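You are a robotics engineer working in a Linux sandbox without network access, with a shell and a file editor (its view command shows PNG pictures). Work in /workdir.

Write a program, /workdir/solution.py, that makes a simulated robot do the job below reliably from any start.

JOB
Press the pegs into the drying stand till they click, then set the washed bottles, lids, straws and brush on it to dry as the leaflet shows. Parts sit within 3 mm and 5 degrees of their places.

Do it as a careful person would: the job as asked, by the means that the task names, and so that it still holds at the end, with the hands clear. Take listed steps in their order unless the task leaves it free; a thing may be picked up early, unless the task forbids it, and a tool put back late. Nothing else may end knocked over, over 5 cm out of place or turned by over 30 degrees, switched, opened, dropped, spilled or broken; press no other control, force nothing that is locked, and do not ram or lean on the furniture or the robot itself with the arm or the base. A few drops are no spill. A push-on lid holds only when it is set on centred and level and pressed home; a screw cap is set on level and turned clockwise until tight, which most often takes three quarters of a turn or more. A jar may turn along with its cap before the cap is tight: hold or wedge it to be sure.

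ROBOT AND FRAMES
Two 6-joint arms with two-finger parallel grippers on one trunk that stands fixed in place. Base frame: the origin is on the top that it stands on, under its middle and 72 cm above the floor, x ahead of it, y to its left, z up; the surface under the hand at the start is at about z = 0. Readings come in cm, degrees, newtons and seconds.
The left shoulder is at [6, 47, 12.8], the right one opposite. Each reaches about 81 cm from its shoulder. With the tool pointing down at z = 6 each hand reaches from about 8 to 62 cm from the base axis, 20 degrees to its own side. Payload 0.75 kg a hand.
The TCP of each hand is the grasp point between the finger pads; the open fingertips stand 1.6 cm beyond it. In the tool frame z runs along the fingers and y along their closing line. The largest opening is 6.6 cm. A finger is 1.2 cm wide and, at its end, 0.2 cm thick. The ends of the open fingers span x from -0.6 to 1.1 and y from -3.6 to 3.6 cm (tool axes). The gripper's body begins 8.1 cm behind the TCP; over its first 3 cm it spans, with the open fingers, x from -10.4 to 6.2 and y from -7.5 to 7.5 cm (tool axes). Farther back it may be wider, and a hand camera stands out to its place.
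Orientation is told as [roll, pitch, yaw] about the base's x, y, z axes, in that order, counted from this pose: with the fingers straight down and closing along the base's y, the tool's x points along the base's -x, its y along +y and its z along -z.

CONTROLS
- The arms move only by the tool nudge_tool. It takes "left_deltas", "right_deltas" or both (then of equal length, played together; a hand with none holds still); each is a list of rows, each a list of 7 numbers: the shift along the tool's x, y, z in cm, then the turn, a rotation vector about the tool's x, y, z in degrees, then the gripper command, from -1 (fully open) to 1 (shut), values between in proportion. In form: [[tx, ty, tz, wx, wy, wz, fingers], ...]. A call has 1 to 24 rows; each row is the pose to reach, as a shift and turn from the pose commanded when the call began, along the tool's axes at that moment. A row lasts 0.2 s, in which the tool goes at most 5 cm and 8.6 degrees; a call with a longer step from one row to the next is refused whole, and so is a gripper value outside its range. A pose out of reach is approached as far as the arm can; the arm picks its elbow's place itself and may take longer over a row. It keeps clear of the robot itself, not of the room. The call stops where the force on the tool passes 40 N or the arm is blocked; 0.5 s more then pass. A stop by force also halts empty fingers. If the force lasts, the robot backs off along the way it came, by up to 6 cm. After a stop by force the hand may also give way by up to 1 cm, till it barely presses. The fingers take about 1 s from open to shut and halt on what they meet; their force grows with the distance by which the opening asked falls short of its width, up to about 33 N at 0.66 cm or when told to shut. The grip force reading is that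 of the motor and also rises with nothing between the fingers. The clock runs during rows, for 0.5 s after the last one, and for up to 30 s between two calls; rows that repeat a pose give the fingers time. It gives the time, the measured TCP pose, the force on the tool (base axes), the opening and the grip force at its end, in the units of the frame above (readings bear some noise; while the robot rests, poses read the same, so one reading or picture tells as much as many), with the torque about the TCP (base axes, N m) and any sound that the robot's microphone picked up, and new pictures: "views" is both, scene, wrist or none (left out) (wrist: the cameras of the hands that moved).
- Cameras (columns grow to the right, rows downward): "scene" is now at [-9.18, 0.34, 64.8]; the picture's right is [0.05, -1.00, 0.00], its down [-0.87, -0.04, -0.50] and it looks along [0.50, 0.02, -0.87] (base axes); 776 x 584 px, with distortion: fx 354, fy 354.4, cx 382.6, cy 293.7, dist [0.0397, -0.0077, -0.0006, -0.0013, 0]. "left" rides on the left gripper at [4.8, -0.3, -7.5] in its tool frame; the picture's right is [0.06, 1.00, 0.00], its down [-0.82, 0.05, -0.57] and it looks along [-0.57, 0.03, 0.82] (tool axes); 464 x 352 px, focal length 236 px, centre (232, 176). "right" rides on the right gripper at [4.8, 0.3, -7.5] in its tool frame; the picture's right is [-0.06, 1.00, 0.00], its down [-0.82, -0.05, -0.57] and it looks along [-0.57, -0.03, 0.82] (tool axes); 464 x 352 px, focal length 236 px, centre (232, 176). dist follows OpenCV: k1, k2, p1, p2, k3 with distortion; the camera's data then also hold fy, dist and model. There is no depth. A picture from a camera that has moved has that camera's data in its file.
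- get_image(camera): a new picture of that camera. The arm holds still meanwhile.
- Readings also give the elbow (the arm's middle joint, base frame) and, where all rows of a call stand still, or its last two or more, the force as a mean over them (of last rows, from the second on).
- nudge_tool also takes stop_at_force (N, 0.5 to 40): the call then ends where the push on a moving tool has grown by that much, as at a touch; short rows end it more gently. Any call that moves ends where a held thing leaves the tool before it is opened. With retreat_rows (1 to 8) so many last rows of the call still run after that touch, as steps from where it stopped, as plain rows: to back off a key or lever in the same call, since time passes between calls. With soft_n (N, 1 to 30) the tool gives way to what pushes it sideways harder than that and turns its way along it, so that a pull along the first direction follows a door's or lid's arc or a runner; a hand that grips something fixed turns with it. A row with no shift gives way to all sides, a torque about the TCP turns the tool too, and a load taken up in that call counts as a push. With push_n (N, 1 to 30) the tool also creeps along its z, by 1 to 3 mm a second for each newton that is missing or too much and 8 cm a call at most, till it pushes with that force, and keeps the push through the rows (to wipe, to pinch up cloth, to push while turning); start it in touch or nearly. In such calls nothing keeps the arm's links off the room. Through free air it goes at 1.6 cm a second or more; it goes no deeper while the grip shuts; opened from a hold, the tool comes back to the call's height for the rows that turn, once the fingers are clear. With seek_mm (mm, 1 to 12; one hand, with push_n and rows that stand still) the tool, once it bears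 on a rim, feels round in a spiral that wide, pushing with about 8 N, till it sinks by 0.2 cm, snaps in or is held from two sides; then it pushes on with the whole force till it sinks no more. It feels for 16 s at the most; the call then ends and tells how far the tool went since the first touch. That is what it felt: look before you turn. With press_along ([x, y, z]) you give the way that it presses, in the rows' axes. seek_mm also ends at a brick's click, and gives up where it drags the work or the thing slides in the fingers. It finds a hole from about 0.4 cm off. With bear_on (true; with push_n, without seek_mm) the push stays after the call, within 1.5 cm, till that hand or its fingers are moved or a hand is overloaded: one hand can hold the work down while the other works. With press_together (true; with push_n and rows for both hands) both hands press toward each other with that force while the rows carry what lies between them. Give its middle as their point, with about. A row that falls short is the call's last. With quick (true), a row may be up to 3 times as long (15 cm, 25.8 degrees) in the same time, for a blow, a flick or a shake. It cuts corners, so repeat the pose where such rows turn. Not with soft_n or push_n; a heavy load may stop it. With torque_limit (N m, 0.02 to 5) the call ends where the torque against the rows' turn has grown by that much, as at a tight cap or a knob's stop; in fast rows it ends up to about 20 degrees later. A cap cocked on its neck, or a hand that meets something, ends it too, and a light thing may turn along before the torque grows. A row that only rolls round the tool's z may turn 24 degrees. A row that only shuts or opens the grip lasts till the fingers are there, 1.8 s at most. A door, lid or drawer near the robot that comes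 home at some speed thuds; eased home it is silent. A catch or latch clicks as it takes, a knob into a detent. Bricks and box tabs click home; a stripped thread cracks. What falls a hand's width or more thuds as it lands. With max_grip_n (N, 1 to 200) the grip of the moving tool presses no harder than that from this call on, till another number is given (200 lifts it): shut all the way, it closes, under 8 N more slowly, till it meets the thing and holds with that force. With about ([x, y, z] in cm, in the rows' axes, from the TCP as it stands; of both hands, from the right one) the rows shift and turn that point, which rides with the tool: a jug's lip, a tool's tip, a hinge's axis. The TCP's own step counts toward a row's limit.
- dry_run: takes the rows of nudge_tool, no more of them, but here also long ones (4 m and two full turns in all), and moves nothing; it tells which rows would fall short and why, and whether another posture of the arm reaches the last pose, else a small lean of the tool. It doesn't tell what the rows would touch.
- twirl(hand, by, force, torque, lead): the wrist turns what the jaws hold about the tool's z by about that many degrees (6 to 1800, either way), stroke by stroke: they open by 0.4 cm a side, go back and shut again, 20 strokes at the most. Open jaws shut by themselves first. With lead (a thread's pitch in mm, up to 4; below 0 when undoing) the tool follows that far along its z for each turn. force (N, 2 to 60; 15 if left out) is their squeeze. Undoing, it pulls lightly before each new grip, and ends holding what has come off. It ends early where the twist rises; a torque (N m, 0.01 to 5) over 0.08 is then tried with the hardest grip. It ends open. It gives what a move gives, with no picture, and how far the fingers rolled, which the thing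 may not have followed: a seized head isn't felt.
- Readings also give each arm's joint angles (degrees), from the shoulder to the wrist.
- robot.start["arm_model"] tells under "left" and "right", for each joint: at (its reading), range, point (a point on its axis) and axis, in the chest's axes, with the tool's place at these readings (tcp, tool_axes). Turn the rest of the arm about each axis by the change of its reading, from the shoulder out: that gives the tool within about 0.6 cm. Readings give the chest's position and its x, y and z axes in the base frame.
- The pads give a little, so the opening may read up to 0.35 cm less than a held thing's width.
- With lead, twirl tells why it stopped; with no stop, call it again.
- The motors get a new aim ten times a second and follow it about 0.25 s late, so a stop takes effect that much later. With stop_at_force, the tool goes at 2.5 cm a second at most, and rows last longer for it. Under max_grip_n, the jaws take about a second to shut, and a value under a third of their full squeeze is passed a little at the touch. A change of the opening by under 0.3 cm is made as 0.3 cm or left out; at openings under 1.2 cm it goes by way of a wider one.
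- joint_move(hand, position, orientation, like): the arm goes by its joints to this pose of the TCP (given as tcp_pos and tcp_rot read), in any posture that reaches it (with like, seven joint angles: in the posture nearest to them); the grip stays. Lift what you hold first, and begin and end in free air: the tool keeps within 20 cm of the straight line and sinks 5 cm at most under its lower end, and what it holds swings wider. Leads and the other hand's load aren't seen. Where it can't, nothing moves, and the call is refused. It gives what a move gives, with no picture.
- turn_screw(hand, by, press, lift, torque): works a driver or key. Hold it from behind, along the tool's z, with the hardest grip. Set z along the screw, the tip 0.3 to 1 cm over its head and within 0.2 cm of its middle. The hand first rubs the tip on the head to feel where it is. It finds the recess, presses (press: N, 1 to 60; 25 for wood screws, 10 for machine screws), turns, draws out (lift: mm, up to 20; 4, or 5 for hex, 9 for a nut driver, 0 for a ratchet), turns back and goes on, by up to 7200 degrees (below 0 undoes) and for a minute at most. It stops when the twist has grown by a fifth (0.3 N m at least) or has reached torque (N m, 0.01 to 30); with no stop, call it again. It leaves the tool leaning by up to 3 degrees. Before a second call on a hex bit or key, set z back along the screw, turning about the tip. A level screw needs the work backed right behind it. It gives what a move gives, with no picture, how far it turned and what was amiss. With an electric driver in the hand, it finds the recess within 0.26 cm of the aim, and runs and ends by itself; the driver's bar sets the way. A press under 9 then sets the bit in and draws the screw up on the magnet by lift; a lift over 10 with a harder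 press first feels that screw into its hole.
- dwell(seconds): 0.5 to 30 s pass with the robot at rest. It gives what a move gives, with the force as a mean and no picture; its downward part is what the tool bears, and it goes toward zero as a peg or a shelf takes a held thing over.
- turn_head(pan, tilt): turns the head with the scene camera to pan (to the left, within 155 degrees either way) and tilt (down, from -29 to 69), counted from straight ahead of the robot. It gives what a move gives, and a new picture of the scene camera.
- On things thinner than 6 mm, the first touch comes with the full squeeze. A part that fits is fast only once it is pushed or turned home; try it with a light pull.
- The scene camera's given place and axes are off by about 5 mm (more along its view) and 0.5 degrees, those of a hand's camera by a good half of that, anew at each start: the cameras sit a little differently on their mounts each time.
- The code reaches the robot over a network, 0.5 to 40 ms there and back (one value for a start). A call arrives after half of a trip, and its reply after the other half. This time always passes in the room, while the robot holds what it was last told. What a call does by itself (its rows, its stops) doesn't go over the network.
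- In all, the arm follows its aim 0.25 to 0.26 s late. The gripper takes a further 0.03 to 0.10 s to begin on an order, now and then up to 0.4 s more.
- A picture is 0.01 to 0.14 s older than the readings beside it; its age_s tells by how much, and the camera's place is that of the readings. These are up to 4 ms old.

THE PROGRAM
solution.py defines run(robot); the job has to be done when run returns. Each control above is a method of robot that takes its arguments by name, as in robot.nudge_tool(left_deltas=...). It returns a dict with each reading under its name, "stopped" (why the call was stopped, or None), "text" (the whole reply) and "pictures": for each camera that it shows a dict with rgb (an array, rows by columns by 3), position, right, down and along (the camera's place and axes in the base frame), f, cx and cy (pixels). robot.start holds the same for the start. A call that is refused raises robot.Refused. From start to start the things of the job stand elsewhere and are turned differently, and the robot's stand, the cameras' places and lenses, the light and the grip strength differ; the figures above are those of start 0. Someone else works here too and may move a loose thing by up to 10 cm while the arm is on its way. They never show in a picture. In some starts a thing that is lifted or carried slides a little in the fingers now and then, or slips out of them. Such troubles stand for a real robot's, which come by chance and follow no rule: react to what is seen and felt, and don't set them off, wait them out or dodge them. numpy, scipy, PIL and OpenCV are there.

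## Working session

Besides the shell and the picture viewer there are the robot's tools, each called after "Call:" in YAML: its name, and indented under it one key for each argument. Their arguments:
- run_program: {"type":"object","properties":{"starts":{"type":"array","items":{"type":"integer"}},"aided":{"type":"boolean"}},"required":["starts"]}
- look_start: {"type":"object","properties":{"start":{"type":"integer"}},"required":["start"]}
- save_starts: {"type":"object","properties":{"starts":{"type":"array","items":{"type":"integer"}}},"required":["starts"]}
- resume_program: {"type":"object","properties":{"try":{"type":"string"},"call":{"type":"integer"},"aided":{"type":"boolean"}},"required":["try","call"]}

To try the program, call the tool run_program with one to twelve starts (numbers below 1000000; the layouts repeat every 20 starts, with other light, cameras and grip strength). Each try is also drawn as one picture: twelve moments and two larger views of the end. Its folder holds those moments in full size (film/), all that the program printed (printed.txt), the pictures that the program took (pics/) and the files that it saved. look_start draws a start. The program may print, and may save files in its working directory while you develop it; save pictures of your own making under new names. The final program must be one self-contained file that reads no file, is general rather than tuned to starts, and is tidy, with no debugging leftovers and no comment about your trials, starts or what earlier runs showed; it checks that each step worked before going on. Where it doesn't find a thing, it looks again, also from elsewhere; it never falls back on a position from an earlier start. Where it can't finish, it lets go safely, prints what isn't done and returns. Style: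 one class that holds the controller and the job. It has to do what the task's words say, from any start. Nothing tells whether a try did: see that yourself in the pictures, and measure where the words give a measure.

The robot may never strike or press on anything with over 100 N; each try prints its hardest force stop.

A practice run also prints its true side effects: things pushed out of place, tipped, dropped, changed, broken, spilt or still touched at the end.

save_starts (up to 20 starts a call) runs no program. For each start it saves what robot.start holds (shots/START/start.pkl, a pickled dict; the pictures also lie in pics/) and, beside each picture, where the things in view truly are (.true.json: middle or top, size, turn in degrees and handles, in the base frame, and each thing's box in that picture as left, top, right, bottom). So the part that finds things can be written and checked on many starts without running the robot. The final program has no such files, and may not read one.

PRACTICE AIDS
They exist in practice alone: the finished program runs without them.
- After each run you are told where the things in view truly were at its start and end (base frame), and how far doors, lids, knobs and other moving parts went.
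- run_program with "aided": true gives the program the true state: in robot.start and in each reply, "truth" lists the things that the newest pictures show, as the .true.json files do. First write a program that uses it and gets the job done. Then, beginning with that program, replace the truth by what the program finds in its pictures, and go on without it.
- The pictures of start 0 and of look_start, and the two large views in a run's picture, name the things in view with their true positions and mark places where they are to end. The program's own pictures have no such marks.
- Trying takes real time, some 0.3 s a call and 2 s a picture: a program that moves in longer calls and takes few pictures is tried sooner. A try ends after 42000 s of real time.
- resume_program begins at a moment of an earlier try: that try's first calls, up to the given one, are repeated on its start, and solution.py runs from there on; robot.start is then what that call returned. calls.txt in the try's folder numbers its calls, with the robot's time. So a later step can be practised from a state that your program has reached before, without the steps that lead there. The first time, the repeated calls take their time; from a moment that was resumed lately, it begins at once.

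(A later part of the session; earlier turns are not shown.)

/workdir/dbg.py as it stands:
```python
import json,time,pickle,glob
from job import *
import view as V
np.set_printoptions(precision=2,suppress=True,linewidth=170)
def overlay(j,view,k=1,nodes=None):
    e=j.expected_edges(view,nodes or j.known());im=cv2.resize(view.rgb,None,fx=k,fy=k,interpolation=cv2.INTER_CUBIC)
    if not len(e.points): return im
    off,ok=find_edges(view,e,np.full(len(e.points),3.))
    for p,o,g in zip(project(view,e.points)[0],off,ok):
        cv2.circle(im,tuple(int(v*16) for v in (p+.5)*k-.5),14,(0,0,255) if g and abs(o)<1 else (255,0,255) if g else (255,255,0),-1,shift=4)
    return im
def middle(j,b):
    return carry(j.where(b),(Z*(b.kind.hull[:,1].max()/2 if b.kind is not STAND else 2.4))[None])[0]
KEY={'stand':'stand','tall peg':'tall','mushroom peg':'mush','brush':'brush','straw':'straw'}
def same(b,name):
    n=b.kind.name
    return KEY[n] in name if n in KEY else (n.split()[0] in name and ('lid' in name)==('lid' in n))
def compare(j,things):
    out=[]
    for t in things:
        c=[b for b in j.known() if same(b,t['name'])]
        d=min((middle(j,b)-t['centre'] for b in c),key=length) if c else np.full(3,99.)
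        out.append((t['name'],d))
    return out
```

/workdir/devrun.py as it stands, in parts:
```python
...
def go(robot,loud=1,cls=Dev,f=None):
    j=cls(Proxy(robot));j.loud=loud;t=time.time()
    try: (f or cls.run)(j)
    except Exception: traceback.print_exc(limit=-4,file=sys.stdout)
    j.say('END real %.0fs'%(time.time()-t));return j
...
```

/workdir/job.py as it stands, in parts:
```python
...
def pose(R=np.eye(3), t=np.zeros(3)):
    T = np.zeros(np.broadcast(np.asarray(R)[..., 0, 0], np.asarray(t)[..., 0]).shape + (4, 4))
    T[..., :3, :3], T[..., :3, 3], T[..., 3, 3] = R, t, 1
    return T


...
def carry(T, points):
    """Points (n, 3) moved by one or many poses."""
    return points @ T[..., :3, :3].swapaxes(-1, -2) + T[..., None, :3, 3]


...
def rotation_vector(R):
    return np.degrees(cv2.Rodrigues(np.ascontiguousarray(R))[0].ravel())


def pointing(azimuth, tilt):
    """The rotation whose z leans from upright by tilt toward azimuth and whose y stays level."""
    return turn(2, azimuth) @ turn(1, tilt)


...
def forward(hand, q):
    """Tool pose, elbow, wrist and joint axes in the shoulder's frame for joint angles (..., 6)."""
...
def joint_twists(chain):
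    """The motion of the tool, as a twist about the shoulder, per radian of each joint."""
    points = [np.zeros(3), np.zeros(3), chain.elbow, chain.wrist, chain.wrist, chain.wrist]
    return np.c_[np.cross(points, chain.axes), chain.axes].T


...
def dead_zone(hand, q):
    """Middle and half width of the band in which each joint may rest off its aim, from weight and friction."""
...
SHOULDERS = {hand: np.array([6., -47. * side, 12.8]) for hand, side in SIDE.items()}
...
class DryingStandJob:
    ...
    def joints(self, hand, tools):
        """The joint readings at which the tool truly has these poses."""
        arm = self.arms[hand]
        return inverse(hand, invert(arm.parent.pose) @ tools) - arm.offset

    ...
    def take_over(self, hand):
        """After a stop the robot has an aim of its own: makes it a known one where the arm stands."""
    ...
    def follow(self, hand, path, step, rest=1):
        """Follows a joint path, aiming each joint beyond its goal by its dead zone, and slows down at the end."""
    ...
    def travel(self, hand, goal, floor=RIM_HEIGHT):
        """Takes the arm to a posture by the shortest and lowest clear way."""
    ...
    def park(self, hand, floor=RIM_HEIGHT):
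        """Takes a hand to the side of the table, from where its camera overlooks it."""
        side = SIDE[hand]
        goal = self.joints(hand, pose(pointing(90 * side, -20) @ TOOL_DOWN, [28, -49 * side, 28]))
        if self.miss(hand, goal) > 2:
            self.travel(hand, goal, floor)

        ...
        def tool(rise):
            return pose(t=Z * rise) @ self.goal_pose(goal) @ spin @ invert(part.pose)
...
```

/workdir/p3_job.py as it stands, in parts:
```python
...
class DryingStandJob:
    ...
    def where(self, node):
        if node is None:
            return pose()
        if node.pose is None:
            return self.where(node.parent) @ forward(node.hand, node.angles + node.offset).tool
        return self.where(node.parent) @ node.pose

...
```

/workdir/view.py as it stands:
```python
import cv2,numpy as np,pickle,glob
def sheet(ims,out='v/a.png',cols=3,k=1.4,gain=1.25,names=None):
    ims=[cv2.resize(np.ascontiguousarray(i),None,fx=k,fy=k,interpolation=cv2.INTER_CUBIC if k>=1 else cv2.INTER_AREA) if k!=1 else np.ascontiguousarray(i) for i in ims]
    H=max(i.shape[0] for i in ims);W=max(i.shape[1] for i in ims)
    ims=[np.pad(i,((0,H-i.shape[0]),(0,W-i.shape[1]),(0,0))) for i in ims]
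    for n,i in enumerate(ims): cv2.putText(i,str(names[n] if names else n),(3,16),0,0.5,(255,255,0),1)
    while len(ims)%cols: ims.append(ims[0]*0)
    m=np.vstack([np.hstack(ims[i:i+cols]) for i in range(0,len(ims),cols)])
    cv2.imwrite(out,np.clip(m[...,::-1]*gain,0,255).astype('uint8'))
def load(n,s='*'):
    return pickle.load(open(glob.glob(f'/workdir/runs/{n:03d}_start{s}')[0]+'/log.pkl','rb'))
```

```bash
cd /workdir && python3 - <<'E'
from dbg import *
np.set_printoptions(precision=1,suppress=True,linewidth=190,sign=' ',floatmode='fixed')
L=pickle.load(open('/workdir/runs/012_start0/log.pkl','rb'))
for i,(t,aim,q,M,F,c) in enumerate(L):
    if i%2: continue
    ch=forward('right',q);p=ch.tool[:3,3]
    tau=-np.r_[F,np.cross(p,F)+100*np.array(M)]@joint_twists(ch)/100
    print(t[0],'%.2f'%(forward('right',aim).tool[2,3]+12.8),aim-q,tau,F,np.array2string(carry(ch.tool,np.array([[.3,0,1.6]]))[0]+SHOULDERS['right'],precision=2))
E
```

```text
d 4.00 [-0.0  0.7  0.2 -0.3 -0.1 -0.0] [ 0.1  1.2  0.7  0.1 -0.0 -0.0] [-0.1, -0.2, 2.2] [48.86 -7.65  3.37]
d 2.60 [-0.1  0.7  0.1 -0.2 -0.1 -0.2] [-0.0  0.9  0.2  0.1 -0.2  0.0] [-0.9, -0.6, 1.9] [48.84 -7.70  1.95]
d 2.30 [-0.0  0.8  0.1 -0.3 -0.0  0.0] [ 0.1  1.0  0.6  0.1 -0.0 -0.0] [0.2, 0.2, 1.8] [48.87 -7.68  1.70]
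d 2.00 [ 0.0  0.9  0.2 -0.4 -0.1  0.2] [ 0.4  0.7  0.2  0.1 -0.3  0.0] [-0.1, -0.8, 1.6] [48.89 -7.67  1.48]
d 1.70 [-0.0  0.8  0.2 -0.3 -0.1 -0.0] [ 0.2  1.2  0.9  0.2  0.0 -0.0] [0.8, 0.5, 2.1] [48.93 -7.65  1.22]
d 1.40 [ 0.0  0.9  0.2 -0.4 -0.1  0.1] [-0.1  1.6  1.0  0.2  0.0  0.0] [-0.1, 0.4, 3.0] [48.93 -7.66  0.96]
d 1.10 [ 0.0  1.0  0.1 -0.4 -0.1  0.1] [-0.2  1.6  1.3  0.2  0.2  0.0] [0.6, 1.2, 2.8] [48.91 -7.69  0.70]
d 0.80 [-0.0  0.9  0.2 -0.3 -0.3 -0.1] [-0.3  1.3  0.9  0.1  0.1 -0.0] [-0.2, 0.7, 2.3] [48.91 -7.69  0.36]
d 0.50 [-0.0  0.9  0.1 -0.2 -0.2 -0.1] [ 0.0  0.9  0.5  0.1 -0.1 -0.0] [0.0, 0.2, 1.8] [48.92 -7.71  0.03]
d 0.20 [-0.0  1.2  0.1 -0.2 -0.4 -0.0] [-0.5  3.8  1.7  0.3 -0.2 -0.0] [-2.5, -0.7, 7.3] [48.95 -7.68  0.01]
d -0.10 [-0.1  1.5  0.1 -0.2 -0.5  0.1] [-0.6  4.7  1.2  0.2 -0.6  0.0] [-5.6, -3.4, 9.9] [48.98 -7.67  0.01]
d -0.40 [-0.1  1.8  0.1 -0.3 -0.7  0.2] [-0.2  5.8  0.9  0.3 -1.1  0.1] [-7.6, -6.4, 12.6] [49.00 -7.64  0.03]
d -0.70 [-0.1  2.1  0.0 -0.1 -0.6  0.1] [-0.4  7.0  1.5  0.3 -1.1  0.0] [-8.5, -6.7, 14.8] [49.06 -7.58  0.02]
d -1.00 [-0.1  2.4  0.0 -0.1 -0.8  0.2] [ 0.0  8.0  1.2  0.3 -1.7  0.1] [-10.6, -9.7, 17.5] [49.09 -7.56 -0.01]
d -1.30 [-0.2  2.7  0.1 -0.1 -0.9  0.1] [ 0.2  8.7  1.4  0.4 -1.8  0.1] [-11.0, -10.3, 18.7] [49.14 -7.53 -0.01]
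d -1.60 [-0.2  3.1 -0.1  0.2 -0.9  0.1] [ 0.2 10.9  1.9  0.5 -2.2  0.1] [-13.5, -12.7, 23.5] [49.17 -7.52  0.00]
d -1.90 [-0.2  3.4 -0.1  0.1 -1.1  0.1] [-0.2 11.1  1.7  0.5 -2.2  0.1] [-14.7, -12.8, 23.9] [49.21 -7.49  0.01]
d -2.20 [-0.2  3.7 -0.1  0.1 -1.1  0.3] [-0.2 12.5  1.2  0.4 -2.8  0.1] [-18.6, -16.4, 27.4] [49.24 -7.44  0.01]
d -2.50 [-0.2  4.0 -0.2  0.5 -1.0 -0.2] [ 0.1 13.3  2.6  0.7 -2.5  0.1] [-15.9, -14.6, 28.2] [49.32 -7.36  0.03]
d 4.00 [ 0.1 -0.1 -0.1 -0.2 -0.1  0.3] [ 0.4  1.2  0.9  0.1  0.2  0.0] [0.9, -0.2, 2.6] [ 42.30 -11.74   2.24]
d 2.60 [ 0.1 -0.2  0.1 -0.2 -0.3  0.3] [-0.2  1.0  0.9 -0.1  0.2 -0.0] [0.5, 1.2, 2.1] [ 42.34 -11.70   0.87]
d 2.30 [ 0.1 -0.2  0.1 -0.2 -0.2  0.4] [-0.3  1.1  0.8 -0.0  0.2  0.0] [0.0, 0.8, 2.4] [ 42.35 -11.70   0.56]
d 2.00 [ 0.1 -0.1 -0.2 -0.2 -0.1  0.4] [ 0.1  1.5  1.3  0.0  0.4 -0.0] [1.1, 0.8, 3.1] [ 42.29 -11.77   0.22]
d 1.70 [ 0.1  0.2 -0.2 -0.2 -0.4  0.4] [-0.1  5.9  1.7 -0.0 -0.2 -0.0] [-5.2, -4.6, 14.1] [ 42.29 -11.77   0.20]
d 1.40 [ 0.1  0.6 -0.2 -0.2 -0.7  0.4] [ 0.2  7.4  1.3  0.1 -0.7  0.0] [-8.1, -8.6, 18.3] [ 42.29 -11.78   0.19]
d 1.10 [ 0.1  1.0 -0.2 -0.4 -0.8  0.7] [ 0.1  8.7  0.9  0.1 -1.1  0.0] [-11.4, -11.4, 22.1] [ 42.30 -11.79   0.19]
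d 0.80 [ 0.2  1.5 -0.4 -0.5 -0.8  0.8] [ 0.8 10.1  1.5  0.1 -1.0  0.0] [-11.2, -13.2, 25.3] [ 42.31 -11.79   0.19]
d 0.50 [ 0.2  1.8 -0.4 -0.6 -0.6  0.8] [ 1.2  9.0  0.3  0.1 -1.4  0.0] [-11.6, -14.6, 23.1] [ 42.40 -11.70   0.20]
u 0.65 [ 0.2  1.6 -0.5 -0.6 -0.3  0.8] [ 0.8 10.1 -0.0  0.1 -1.5 -0.0] [-15.1, -16.9, 25.5] [ 42.40 -11.70   0.19]
u 1.25 [ 0.1  0.8 -0.5 -0.6  0.3  0.8] [-0.2  5.0  0.2 -0.0 -0.5 -0.0] [-7.9, -7.1, 12.3] [ 42.39 -11.70   0.20]
u 1.85 [ 0.1  0.0 -0.4 -0.5  0.6  0.8] [-0.2  1.6  0.3 -0.1  0.0 -0.0] [-2.5, -1.7, 3.4] [ 42.36 -11.70   0.22]
u 2.45 [ 0.1 -0.7 -0.4 -0.5  0.7  0.7] [ 0.1  0.8  0.5  0.0  0.3  0.0] [0.0, -0.4, 1.1] [ 42.29 -11.78   0.20]
u 3.05 [ 0.1 -1.4 -0.4 -0.3  0.7  0.6] [ 0.2  0.1  0.7 -0.0  0.5 -0.0] [1.6, 1.1, -0.8] [ 42.15 -11.87   0.18]
u 3.65 [ 0.1 -1.9 -0.6 -0.3  0.5  0.5] [-0.1 -0.5 -0.0 -0.1  0.2 -0.0] [0.4, 0.8, -1.6] [ 41.96 -12.07   0.21]
u 4.25 [ 0.0 -2.2 -0.8 -0.3  0.4  0.6] [ 0.1 -1.6 -0.8 -0.0 -0.0 -0.0] [0.7, 0.4, -3.7] [ 41.78 -12.20   0.37]
d 3.00 [ 0.1 -0.3 -0.4  0.4  0.2 -0.0] [-0.2  1.8  1.3 -0.4  0.1  0.0] [0.9, 1.1, 3.1] [46.85 -3.62  0.92]
d 2.45 [ 0.2  0.1 -0.4  0.1 -0.1  0.0] [ 1.6  6.1  3.5 -0.6  0.2 -0.0] [2.3, -1.9, 10.8] [46.84 -3.60  0.85]
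d 2.15 [ 0.2  0.4 -0.4  0.1 -0.3 -0.2] [ 1.4  7.3  3.3 -0.7 -0.5 -0.1] [-0.6, -4.2, 13.7] [46.85 -3.60  0.86]
d 1.85 [ 0.3  0.7 -0.4 -0.0 -0.6 -0.2] [ 1.5  8.1  3.1 -0.6 -1.0 -0.1] [-2.6, -6.7, 15.7] [46.85 -3.61  0.86]
d 1.55 [ 0.3  1.0 -0.3 -0.0 -0.8 -0.4] [ 1.8  9.8  3.7 -0.7 -1.3 -0.1] [-3.4, -8.4, 19.0] [46.86 -3.60  0.86]
d 1.25 [ 0.3  1.3 -0.4 -0.0 -0.9 -0.5] [ 2.3 11.3  3.8 -0.8 -1.8 -0.1] [-5.1, -11.4, 22.2] [46.86 -3.61  0.85]
d 0.95 [ 0.4  1.5 -0.3 -0.0 -1.3 -0.6] [ 2.3 11.6  3.3 -0.7 -2.3 -0.2] [-7.3, -13.7, 23.4] [46.86 -3.61  0.85]
d 0.65 [ 0.4  1.8 -0.3 -0.1 -1.4 -0.5] [ 2.2 12.9  3.3 -0.8 -2.9 -0.2] [-9.7, -15.8, 26.4] [46.87 -3.60  0.85]
d 0.35 [ 0.4  2.0 -0.1 -0.0 -1.3 -0.6] [ 1.2 12.1  2.6 -0.8 -3.2 -0.2] [-11.4, -15.3, 25.0] [47.03 -3.54  0.84]
d 0.05 [ 0.5  2.4 -0.3 -0.2 -1.4 -0.6] [ 1.9 14.6  3.5 -1.0 -3.5 -0.2] [-12.5, -18.1, 29.8] [47.03 -3.54  0.84]
u 0.65 [ 0.5  1.8 -0.5 -0.5 -0.8 -0.1] [ 1.1 10.5  1.5 -0.6 -3.2 -0.2] [-13.0, -16.2, 22.1] [47.03 -3.53  0.84]
u 1.25 [ 0.4  1.3 -0.7 -0.7 -0.2  0.3] [ 0.2  8.5  1.1 -0.6 -2.7 -0.1] [-11.7, -12.4, 17.7] [47.03 -3.54  0.85]
u 1.85 [ 0.3  0.7 -0.6 -0.5  0.1  0.3] [ 0.3  5.4  0.7 -0.4 -1.6 -0.1] [-7.7, -8.4, 11.1] [47.00 -3.52  0.84]
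u 2.45 [ 0.3  0.3 -0.8 -0.4  0.6  0.5] [ 0.1  3.1  0.5 -0.3 -0.8 -0.0] [-4.5, -4.5, 6.2] [46.97 -3.56  0.85]
u 3.05 [ 0.1 -0.2 -1.0 -0.1  0.7  0.6] [-0.8  0.6 -0.8 -0.1 -0.9 -0.0] [-4.9, -2.8, 1.9] [46.80 -3.65  0.82]
u 3.65 [ 0.2 -0.7 -1.0  0.0  0.4  0.4] [-0.6 -0.5 -1.2  0.1 -0.7 -0.0] [-4.0, -2.4, -0.3] [46.63 -3.78  0.87]
```

```bash
cd /workdir && sed -n 38,48p runs/012_start0/calls.txt; python3 - <<'E'
from dbg import *
np.set_printoptions(precision=2,suppress=True,linewidth=190,sign=' ',floatmode='fixed')
L=pickle.load(open('/workdir/runs/012_start0/log.pkl','rb'))
for i,(t,aim,q,M,F,c) in enumerate(L[:18]):
    A=forward('right',aim).tool;Q=forward('right',q).tool
    print(q-aim,(Q-A)[:3,3],rotation_vector(Q[:3,:3]@A[:3,:3].T))
L=pickle.load(open('/workdir/runs/010_start0/log.pkl','rb'))
for i,(t,aim,q,ja,F,c) in enumerate(L[42:58]+L[155:175]):
    A=forward('right',aim).tool;Q=forward('right',q).tool
    print(q-aim,(Q-A)[:3,3],rotation_vector(Q[:3,:3]@A[:3,:3].T))
E
```

```text
38 47.0 s nudge_tool
39 48.1 s nudge_tool
40 49.2 s nudge_tool
41 50.4 s nudge_tool
42 50.9 s nudge_tool
43 51.7 s joint_move
44 53.4 s nudge_tool
45 56.8 s nudge_tool
46 59.1 s nudge_tool
47 60.2 s nudge_tool
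48 61.4 s nudge_tool
[ 0.04 -0.69 -0.21  0.28  0.05  0.03] [ 0.06  0.19  0.78] [ 0.84 -0.37 -0.15]
[ 0.09 -0.76 -0.40  0.34  0.29 -0.03] [ 0.10  0.24  0.94] [ 0.85 -0.47 -0.25]
[ 0.06 -0.74 -0.08  0.16  0.10  0.17] [ 0.04  0.15  0.76] [ 0.76 -0.38 -0.22]
[ 0.03 -0.85 -0.13  0.38  0.09 -0.10] [ 0.06  0.17  0.87] [ 0.84 -0.37 -0.15]
[ 0.01 -0.79 -0.10  0.29  0.02 -0.00] [ 0.07  0.16  0.81] [ 0.84 -0.37 -0.15]
[ 0.01 -0.86 -0.11  0.38  0.07 -0.11] [ 0.07  0.16  0.87] [ 0.84 -0.37 -0.15]
[-0.00 -0.85 -0.17  0.44  0.09 -0.19] [ 0.09  0.17  0.89] [ 0.84 -0.37 -0.15]
[-0.00 -0.81 -0.25  0.48  0.11 -0.25] [ 0.11  0.19  0.89] [ 0.84 -0.37 -0.15]
[ 0.01 -0.83 -0.25  0.31  0.14  0.04] [ 0.13  0.19  0.93] [ 0.93 -0.45 -0.29]
[-0.02 -0.86 -0.26  0.37  0.15 -0.04] [ 0.15  0.18  0.96] [ 0.93 -0.45 -0.29]
[-0.02 -0.92 -0.18  0.37  0.07 -0.11] [ 0.13  0.18  0.97] [ 0.93 -0.45 -0.19]
[-0.01 -0.90 -0.12  0.10  0.00  0.16] [ 0.14  0.18  0.95] [ 0.94 -0.55 -0.19]
[-0.02 -1.03 -0.06  0.37  0.06 -0.11] [ 0.11  0.15  1.01] [ 0.93 -0.45 -0.19]
[ 0.01 -0.82 -0.20  0.38  0.25 -0.06] [ 0.11  0.14  0.87] [ 0.76 -0.38 -0.32]
[ 0.04 -0.92 -0.17  0.31  0.26  0.06] [ 0.11  0.16  0.97] [ 0.85 -0.47 -0.35]
[-0.01 -0.91 -0.20  0.52  0.26 -0.15] [ 0.12  0.14  0.95] [ 0.84 -0.37 -0.35]
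[ 0.01 -0.91 -0.12  0.25  0.21  0.12] [ 0.12  0.14  0.94] [ 0.85 -0.47 -0.35]
[ 0.00 -1.06 -0.10  0.24  0.19 -0.01] [ 0.14  0.15  1.07] [ 0.87 -0.56 -0.25]
[ 0.30  1.27  0.44  0.07  0.29  0.25] [-0.20  0.27 -1.70] [-1.55  0.95 -0.04]
[ 0.23  1.33  0.58  0.16  0.30  0.42] [-0.16  0.22 -1.89] [-1.57  1.17 -0.22]
[ 0.19  0.97  0.58  0.15 -0.02  0.19] [-0.15  0.24 -1.46] [-1.19  0.85  0.09]
[ 0.26  1.12  0.49  0.29  0.17  0.15] [-0.21  0.29 -1.61] [-1.34  1.05  0.06]
[ 0.23  1.28  0.01  0.32  0.42 -0.09] [-0.13  0.31 -1.47] [-1.37  0.96  0.01]
[ 0.21  1.30  0.25  0.31  0.41 -0.12] [-0.13  0.27 -1.66] [-1.62  1.05  0.02]
[ 0.32  1.43  0.23 -0.08  0.27  0.12] [-0.12  0.39 -1.69] [-1.63  0.77  0.07]
[ 0.14  1.47  0.29  0.17  0.20  0.07] [-0.02  0.33 -1.81] [-1.59  1.00 -0.02]
[ 0.20  1.31  0.31  0.24  0.32 -0.02] [-0.10  0.30 -1.70] [-1.58  1.03  0.01]
[ 0.29  1.21  0.31 -0.20  0.08  0.25] [-0.10  0.38 -1.47] [-1.32  0.59  0.08]
[ 0.28  1.31  0.36 -0.01  0.25  0.26] [-0.11  0.36 -1.68] [-1.48  0.90 -0.04]
[ 0.28  1.27  0.37  0.22  0.28 -0.06] [-0.16  0.36 -1.69] [-1.60  1.00  0.14]
[ 0.11  1.26  0.48  0.47  0.21 -0.10] [-0.07  0.29 -1.80] [-1.56  1.24  0.06]
[ 0.26  1.26  0.66 -0.08  0.26  0.16] [-0.10  0.30 -1.84] [-1.80  0.93 -0.02]
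[ 0.26  1.25  0.54 -0.02  0.33  0.12] [-0.10  0.30 -1.77] [-1.74  0.94 -0.03]
[ 0.06  0.96  0.27 -0.33 -0.07  0.16] [ 0.10  0.22 -1.13] [-1.08  0.27 -0.00]
[-0.37  0.50  0.76  1.10 -0.42 -0.16] [-0.17 -0.02 -0.98] [ 0.44  1.43 -0.17]
[-0.30  0.63  0.77  1.03 -0.32 -0.13] [-0.18 -0.00 -1.07] [ 0.29  1.58 -0.18]
[-0.30  0.62  0.67  1.15 -0.20 -0.07] [-0.19  0.02 -1.04] [ 0.42  1.59 -0.31]
[-0.31  0.57  0.82  1.09 -0.37 -0.20] [-0.19  0.01 -1.08] [ 0.33  1.59 -0.09]
[-0.33  0.61  0.70  1.13 -0.23 -0.23] [-0.18 -0.00 -1.05] [ 0.34  1.64 -0.18]
[-0.44  0.51  0.72  1.06 -0.50 -0.39] [-0.10 -0.04 -0.97] [ 0.35  1.43  0.02]
[-0.45  0.56  0.83  1.16 -0.48 -0.26] [-0.14 -0.05 -1.10] [ 0.42  1.59 -0.12]
[-0.45  0.71  0.69  1.09 -0.38 -0.21] [-0.08 -0.04 -1.10] [ 0.34  1.59 -0.20]
[-0.45  0.74  0.60  1.22 -0.21 -0.14] [-0.11 -0.04 -1.10] [ 0.44  1.68 -0.38]
[-0.39  0.67  0.72  1.08 -0.35 -0.32] [-0.11 -0.01 -1.09] [ 0.27  1.65 -0.06]
[-0.35  0.58  0.81  0.96 -0.37 -0.15] [-0.12 -0.03 -1.07] [ 0.26  1.51 -0.12]
[-0.41  0.66  0.63  1.18 -0.24 -0.08] [-0.11 -0.01 -1.06] [ 0.49  1.57 -0.33]
[-0.33  0.62  0.78  1.27 -0.26 -0.25] [-0.17  0.03 -1.15] [ 0.43  1.76 -0.13]
[-0.31  0.59  0.79  0.95 -0.25 -0.10] [-0.14 -0.02 -1.07] [ 0.24  1.55 -0.18]
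[-0.20  0.67  0.71  1.03 -0.14  0.10] [-0.15  0.07 -1.10] [ 0.38  1.57 -0.29]
[-0.29  0.61  0.70  1.04 -0.35 -0.22] [-0.09  0.06 -1.05] [ 0.33  1.51 -0.00]
[-0.47  0.62  0.70  1.16 -0.38 -0.17] [-0.07 -0.03 -1.07] [ 0.47  1.53 -0.21]
[-0.44  0.65  0.67  1.24 -0.32 -0.29] [-0.08 -0.01 -1.10] [ 0.46  1.65 -0.14]
[-0.44  0.62  0.64  1.22 -0.31 -0.24] [-0.08 -0.01 -1.06] [ 0.49  1.58 -0.18]
[-0.50  0.44  0.30  0.72 -0.44 -0.01] [ 0.08 -0.09 -0.61] [ 0.46  0.71 -0.27]
```

```bash
cd /workdir
cat > solution.py <<'E'
import sys; sys.path.insert(0,'/workdir')
import devrun
from devrun import *
def f(j):
    log=[]
    for h in j.arms: j.take_over(h)
    for h in j.arms: j.park(h,15)
    rng=np.random.default_rng(0)
    for h,az,lean,p in (('right',60,45,[28,10,18]),('right',70,45,[20,-10,18]),('right',40,40,[30,-30,24]),('left',-60,50,[28,-5,20]),('left',-30,40,[30,30,26])):
        a=j.arms[h]
        if h=='left' and p[1]<0: j.park('right',15)
        T=pose(pointing(az,-lean)@TOOL_DOWN,p)
        j.travel(h,j.joints(h,T),10)
        for k in range(22):
            d=rng.normal(size=3)*rng.choice([.15,.5,1.5]);w=rng.normal(size=3)*rng.choice([.2,1])
            g=j.joints(h,pose(T[:3,:3]@cv2.Rodrigues(np.radians(w))[0],T[:3,3]+d));q0=a.angles.copy()
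            j.follow(h,g[None],1.4,rest=2);r=j.reading
            log.append((h,q0,g,a.aim.copy(),a.angles.copy(),a.way.copy(),r[h+'_ft_torque'],r[h+'_wrist_force']))
    pickle.dump(log,open('log.pkl','wb'))
def run(robot): devrun.go(robot,0,f=f)
E
```

```text
(no output)
```

Call:
run_program:
  starts: [0,5]

```text
start 0: the program ran to its end; ended at 224 s after 124 calls; force stops 0; side effects: none; picture: runs/013_start0/film.png
truly, at the start (base frame, cm): drying stand base middle [24.2, 2.9, 2.4], turned -98.0 degrees; teal open bottle middle [39.7, 25.5, 7.4], turned -1.0 degrees; teal bottle lid middle [32.0, 33.9, 2.1], turned -1.0 degrees; thick straw middle [20.2, 34.0, 1.8], turned -1.0 degrees; orange open bottle middle [40.0, 41.9, 7.4], turned -1.0 degrees; orange bottle lid middle [31.9, 25.7, 2.1], turned -1.0 degrees; thick straw middle [23.4, 34.0, 1.8], turned -1.0 degrees; red open bottle middle [39.8, 33.7, 7.4], turned -1.0 degrees; red bottle lid middle [32.2, 42.1, 2.1], turned -1.0 degrees; thick straw middle [26.6, 33.9, 1.8], turned -1.0 degrees; small brush middle [21.5, -31.6, 2.5], turned 86.0 degrees; tall peg middle [38.2, -25.1, 6.6], turned -3.0 degrees; mushroom peg middle [29.7, -24.7, 3.7], turned -3.0 degrees; tall peg middle [37.8, -32.6, 6.6], turned -3.0 degrees; mushroom peg middle [29.3, -32.1, 3.7], turned -3.0 degrees; tall peg middle [37.4, -40.1, 6.6], turned -3.0 degrees
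truly, at the end (base frame, cm): drying stand base middle [24.2, 2.9, 2.4], turned -98.0 degrees; teal open bottle middle [39.7, 25.5, 7.4], turned -1.0 degrees; teal bottle lid middle [32.0, 33.9, 2.1], turned -1.0 degrees; thick straw middle [20.2, 34.0, 1.8], turned -1.0 degrees; orange open bottle middle [40.0, 41.9, 7.4], turned -1.0 degrees; orange bottle lid middle [31.9, 25.7, 2.1], turned -1.0 degrees; thick straw middle [23.4, 34.0, 1.8], turned -1.0 degrees; red open bottle middle [39.8, 33.7, 7.4], turned -1.0 degrees; red bottle lid middle [32.2, 42.1, 2.1], turned -1.0 degrees; thick straw middle [26.6, 33.9, 1.8], turned -1.0 degrees; small brush middle [21.5, -31.6, 2.5], turned 86.0 degrees; tall peg middle [38.2, -25.1, 6.6], turned -3.0 degrees; mushroom peg middle [29.7, -24.7, 3.7], turned -3.0 degrees; tall peg middle [37.8, -32.6, 6.6], turned -3.0 degrees; mushroom peg middle [29.3, -32.1, 3.7], turned -3.0 degrees; tall peg middle [37.4, -40.1, 6.6], turned -3.0 degrees
[124 224s] END real 145s

start 5: the program ran to its end; ended at 222 s after 124 calls; force stops 0; side effects: none; picture: runs/013_start5/film.png
truly, at the start (base frame, cm): drying stand base middle [26.2, -0.1, 2.4], turned -86.0 degrees; teal open bottle middle [39.0, 25.4, 7.4], turned -4.0 degrees; teal bottle lid middle [31.9, 34.1, 2.1], turned -4.0 degrees; thick straw middle [20.0, 35.1, 1.8], turned -4.0 degrees; orange open bottle middle [40.3, 41.7, 7.4], turned -4.0 degrees; orange bottle lid middle [31.2, 26.0, 2.1], turned -4.0 degrees; thick straw middle [23.2, 34.8, 1.8], turned -4.0 degrees; red open bottle middle [39.6, 33.6, 7.4], turned -4.0 degrees; red bottle lid middle [32.5, 42.3, 2.1], turned -4.0 degrees; thick straw middle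 [26.4, 34.6, 1.8], turned -4.0 degrees; small brush middle [21.5, -37.7, 2.5], turned 98.0 degrees; tall peg middle [36.5, -27.9, 6.6], turned 9.0 degrees; mushroom peg middle [28.1, -29.2, 3.7], turned 9.0 degrees; tall peg middle [37.6, -35.3, 6.6], turned 9.0 degrees; mushroom peg middle [29.2, -36.7, 3.7], turned 9.0 degrees; tall peg middle [38.8, -42.7, 6.6], turned 9.0 degrees
truly, at the end (base frame, cm): drying stand base middle [26.2, -0.1, 2.4], turned -86.0 degrees; teal open bottle middle [39.0, 25.4, 7.4], turned -4.0 degrees; teal bottle lid middle [31.9, 34.1, 2.1], turned -4.0 degrees; thick straw middle [20.0, 35.1, 1.8], turned -4.0 degrees; orange open bottle middle [40.3, 41.7, 7.4], turned -4.0 degrees; orange bottle lid middle [31.2, 26.0, 2.1], turned -4.0 degrees; thick straw middle [23.2, 34.8, 1.8], turned -4.0 degrees; red open bottle middle [39.6, 33.6, 7.4], turned -4.0 degrees; red bottle lid middle [32.5, 42.3, 2.1], turned -4.0 degrees; thick straw middle [26.4, 34.6, 1.8], turned -4.0 degrees; small brush middle [21.5, -37.7, 2.5], turned 98.0 degrees; tall peg middle [36.5, -27.9, 6.6], turned 9.0 degrees; mushroom peg middle [28.1, -29.2, 3.7], turned 9.0 degrees; tall peg middle [37.6, -35.3, 6.6], turned 9.0 degrees; mushroom peg middle [29.2, -36.7, 3.7], turned 9.0 degrees; tall peg middle [38.8, -42.7, 6.6], turned 9.0 degrees
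[124 222s] END real 145s
```

```bash
cd /workdir && cat > t12.py <<'E'
from dbg import *
np.set_printoptions(precision=2,suppress=True,linewidth=190,sign=' ',floatmode='fixed')
for s in (0,5):
  L=pickle.load(open(f'/workdir/runs/013_start{s}/log.pkl','rb'))
  for b in range(5):
    B=L[b*22:b*22+22];h=B[0][0]
    q0,g,aim,q,way=(np.array([x[k] for x in B]) for k in range(1,6))
    mid,half=dead_zone(h,g[0]);big=abs(q-q0)>.2
    print(s,h,g[0].round(),'model',mid-half,mid+half)
    for w in (1,-1):
        m=np.where(big&(way==w),q-aim,np.nan);print('    way',w,np.nanmean(m,0),'sd',np.nanstd(m,0))
    d=(forward(h,q).tool-forward(h,g).tool)[:,:3,3];print('    rms',np.sqrt((d**2).mean(0)))
E
python3 t12.py 2>&1 | grep -v -i warn
```

```text
0 right [ 71.00  24.00  76.00 -14.00  36.00  20.00] model [-0.20  0.49  0.00 -0.20 -0.35 -0.30] [ 0.20  2.74  0.80  0.20  0.35  0.30]
    way 1 [-0.16  0.31  0.10 -0.03 -0.11 -0.21] sd [ 0.04  0.08  0.09  0.14  0.25  0.27]
    way -1 [ 0.17  2.52  0.88  0.15  0.28  0.13] sd [ 0.08  0.07  0.16  0.28  0.15  0.20]
    rms [ 0.06  0.09  0.14]
0 right [ 68.00 -17.00 129.00   4.00  23.00  -5.00] model [-0.20 -0.10  0.00 -0.20 -0.35 -0.30] [ 0.20  1.49  0.80  0.20  0.35  0.30]
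    way 1 [-0.32 -0.01  0.01  0.15 -0.12 -0.72] sd [ 0.10  0.07  0.12  0.50  0.20  0.55]
    way -1 [ 0.04  1.41  0.82  0.65  0.31 -0.29] sd [ 0.11  0.11  0.10  0.40  0.17  0.62]
    rms [ 0.04  0.06  0.07]
0 right [ 34.00 -36.00 129.00   5.00  47.00  -8.00] model [-0.20 -0.34  0.00 -0.20 -0.35 -0.30] [ 0.20  0.99  0.80  0.20  0.35  0.30]
    way 1 [-0.38 -0.09 -0.02 -0.01 -0.02 -0.62] sd [ 0.18  0.08  0.08  0.28  0.16  0.33]
    way -1 [-0.08  0.96  0.75  0.40  0.44 -0.04] sd [ 0.18  0.10  0.12  0.23  0.11  0.39]
    rms [ 0.05  0.08  0.11]
0 left [ 71.00   8.00  96.00 -21.00  28.00  26.00] model [-0.20  0.29  0.00 -0.20 -0.35 -0.30] [ 0.20  2.30  0.80  0.20  0.35  0.30]
    way 1 [-0.15  0.17  0.11 -0.17 -0.28 -0.15] sd [ 0.06  0.07  0.14  0.39  0.22  0.42]
    way -1 [ 0.19  2.33  0.93  0.13  0.36  0.35] sd [ 0.09  0.09  0.16  0.39  0.15  0.40]
    rms [ 0.05  0.08  0.10]
0 left [ 39.00 -36.00 125.00  -6.00  53.00   9.00] model [-0.20 -0.34  0.00 -0.20 -0.35 -0.30] [ 0.20  0.99  0.80  0.20  0.35  0.30]
    way 1 [-0.13 -0.22 -0.04 -0.12 -0.12 -0.17] sd [ 0.13  0.12  0.13  0.32  0.13  0.35]
    way -1 [ 0.19  1.10  0.85  0.17  0.37  0.22] sd [ 0.19  0.10  0.12  0.28  0.22  0.36]
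    rms [ 0.04  0.04  0.12]
5 right [ 71.00  24.00  76.00 -14.00  36.00  20.00] model [-0.20  0.49  0.00 -0.20 -0.35 -0.30] [ 0.20  2.74  0.80  0.20  0.35  0.30]
    way 1 [-0.15  0.27 -0.01 -0.05 -0.19 -0.05] sd [ 0.05  0.10  0.23  0.19  0.26  0.24]
    way -1 [ 0.16  2.53  1.01  0.14  0.38  0.03] sd [ 0.06  0.08  0.19  0.22  0.33  0.17]
    rms [ 0.08  0.10  0.15]
5 right [ 68.00 -17.00 129.00   4.00  23.00  -5.00] model [-0.20 -0.10  0.00 -0.20 -0.35 -0.30] [ 0.20  1.49  0.80  0.20  0.35  0.30]
    way 1 [-0.15 -0.02 -0.15 -0.09  0.05 -0.06] sd [ 0.07  0.07  0.11  0.52  0.19  0.58]
    way -1 [ 0.14  1.37  0.85  0.03  0.46 -0.01] sd [ 0.11  0.10  0.14  0.45  0.13  0.54]
    rms [ 0.04  0.08  0.10]
5 right [ 34.00 -36.00 129.00   5.00  47.00  -8.00] model [-0.20 -0.34  0.00 -0.20 -0.35 -0.30] [ 0.20  0.99  0.80  0.20  0.35  0.30]
    way 1 [-0.33 -0.12 -0.10  0.05  0.04 -0.48] sd [ 0.20  0.07  0.12  0.45  0.17  0.36]
    way -1 [ 0.01  1.00  0.75  0.32  0.41 -0.25] sd [ 0.27  0.10  0.14  0.25  0.18  0.51]
    rms [ 0.06  0.05  0.14]
5 left [ 71.00   8.00  96.00 -21.00  28.00  26.00] model [-0.20  0.29  0.00 -0.20 -0.35 -0.30] [ 0.20  2.30  0.80  0.20  0.35  0.30]
    way 1 [-0.12  0.27  0.01 -0.26 -0.09 -0.01] sd [ 0.08  0.11  0.12  0.46  0.28  0.50]
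    way -1 [ 0.22  2.29  0.86  0.09  0.25  0.35] sd [ 0.08  0.08  0.22  0.41  0.17  0.47]
    rms [ 0.06  0.07  0.10]
5 left [ 39.00 -36.00 125.00  -6.00  53.00   9.00] model [-0.20 -0.34  0.00 -0.20 -0.35 -0.30] [ 0.20  0.99  0.80  0.20  0.35  0.30]
    way 1 [-0.17 -0.15 -0.03 -0.17 -0.11 -0.20] sd [ 0.16  0.10  0.07  0.28  0.10  0.27]
    way -1 [ 0.25  0.97  0.93  0.24  0.31  0.37] sd [ 0.20  0.09  0.08  0.19  0.15  0.31]
    rms [ 0.06  0.05  0.16]
```

```bash
cd /workdir; ls -l --time-style=full-iso runs/013_start0 runs/013_start5 | cut -c24-; nproc; cat runs/009_start0/calls.txt | head -5; python3 - <<'E'
import pickle
s=pickle.load(open('/workdir/runs/009_start0/s0103.pkl','rb'))
print(s[3]['text']); print([k for k in s[3]])
E
```

```text
t    2689 1970-01-01 00:00:00.000000000 +0000 calls.txt
t    4096 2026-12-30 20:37:25.135048538 +0000 film
t 1191444 1970-01-01 00:00:00.000000000 +0000 film.png
t   50532 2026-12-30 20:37:17.258087223 +0000 log.pkl
t    4096 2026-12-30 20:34:52.255243848 +0000 pics
t      25 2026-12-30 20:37:17.258087223 +0000 printed.txt
t     997 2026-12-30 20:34:51.936274430 +0000 solution.py



t    2687 1970-01-01 00:00:00.000000000 +0000 calls.txt
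t    4096 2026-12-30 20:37:25.711048563 +0000 film
t 1195684 1970-01-01 00:00:00.000000000 +0000 film.png
t   50532 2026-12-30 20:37:17.895002578 +0000 log.pkl
t    4096 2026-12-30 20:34:52.615661116 +0000 pics
t      25 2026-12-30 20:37:17.895002578 +0000 printed.txt
t     997 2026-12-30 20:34:52.321471936 +0000 solution.py
2
1 6.2 s nudge_tool
2 9.5 s nudge_tool
3 13.2 s nudge_tool
4 16.8 s nudge_tool
5 21.9 s nudge_tool
clock: 197.9
left_tcp_pos: [28.75, 23.91, 13.31]
left_tcp_rot: [-0.7, -42.2, -85.1]
left_wrist_force: [-0.3, 0.6, 0.4]
left_mean force: [-0.06, -0.06, 0.27]
left_ft_torque: [-0.01, -0.02, 0.01]
left_grip_width: 6.59
left_grasp_force: 0.1
left_joint angles: [24.0, -14.9, 0.0, 135.3, 51.0, 49.8, -92.4]
left_elbow: [4.18, 47.81, 43.31]
right_tcp_pos: [30.72, 11.97, 8.45]
right_tcp_rot: [-0.5, -43.9, 32.4]
right_wrist_force: [-0.2, -1.2, 1.3]
right_mean force: [-0.11, -1.1, 1.66]
right_ft_torque: [-0.04, 0.06, -0.05]
right_grip_width: 0.84
right_grasp_force: 32.7
right_joint angles: [75.9, 41.9, 0.0, 64.1, -40.9, 47.4, 64.9]
right_elbow: [11.91, -23.31, 31.21]
left joints allow a turn about the tool's z of: [80.0, -260.0]
right joints allow a turn about the tool's z of: [110.0, -240.0]
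chest position: [-0.01, 0.01, 12.82]
chest axes: [[1.0, 0.0, 0.0], [0.0, 1.0, 0.0], [0.0, 0.0, 1.0]]
head pan, tilt: [2.8, 60.3]
['stopped', 'text', 'clock', 'left_tcp_pos', 'left_tcp_rot', 'left_wrist_force', 'left_mean force', 'left_ft_torque', 'left_grip_width', 'left_grasp_force', 'left_joint angles', 'left_elbow', 'right_tcp_pos', 'right_tcp_rot', 'right_wrist_force', 'right_mean force', 'right_ft_torque', 'right_grip_width', 'right_grasp_force', 'right_joint angles', 'right_elbow', "left joints allow a turn about the tool's z of", "right joints allow a turn about the tool's z of", 'chest position', 'chest axes', 'head pan, tilt']
```

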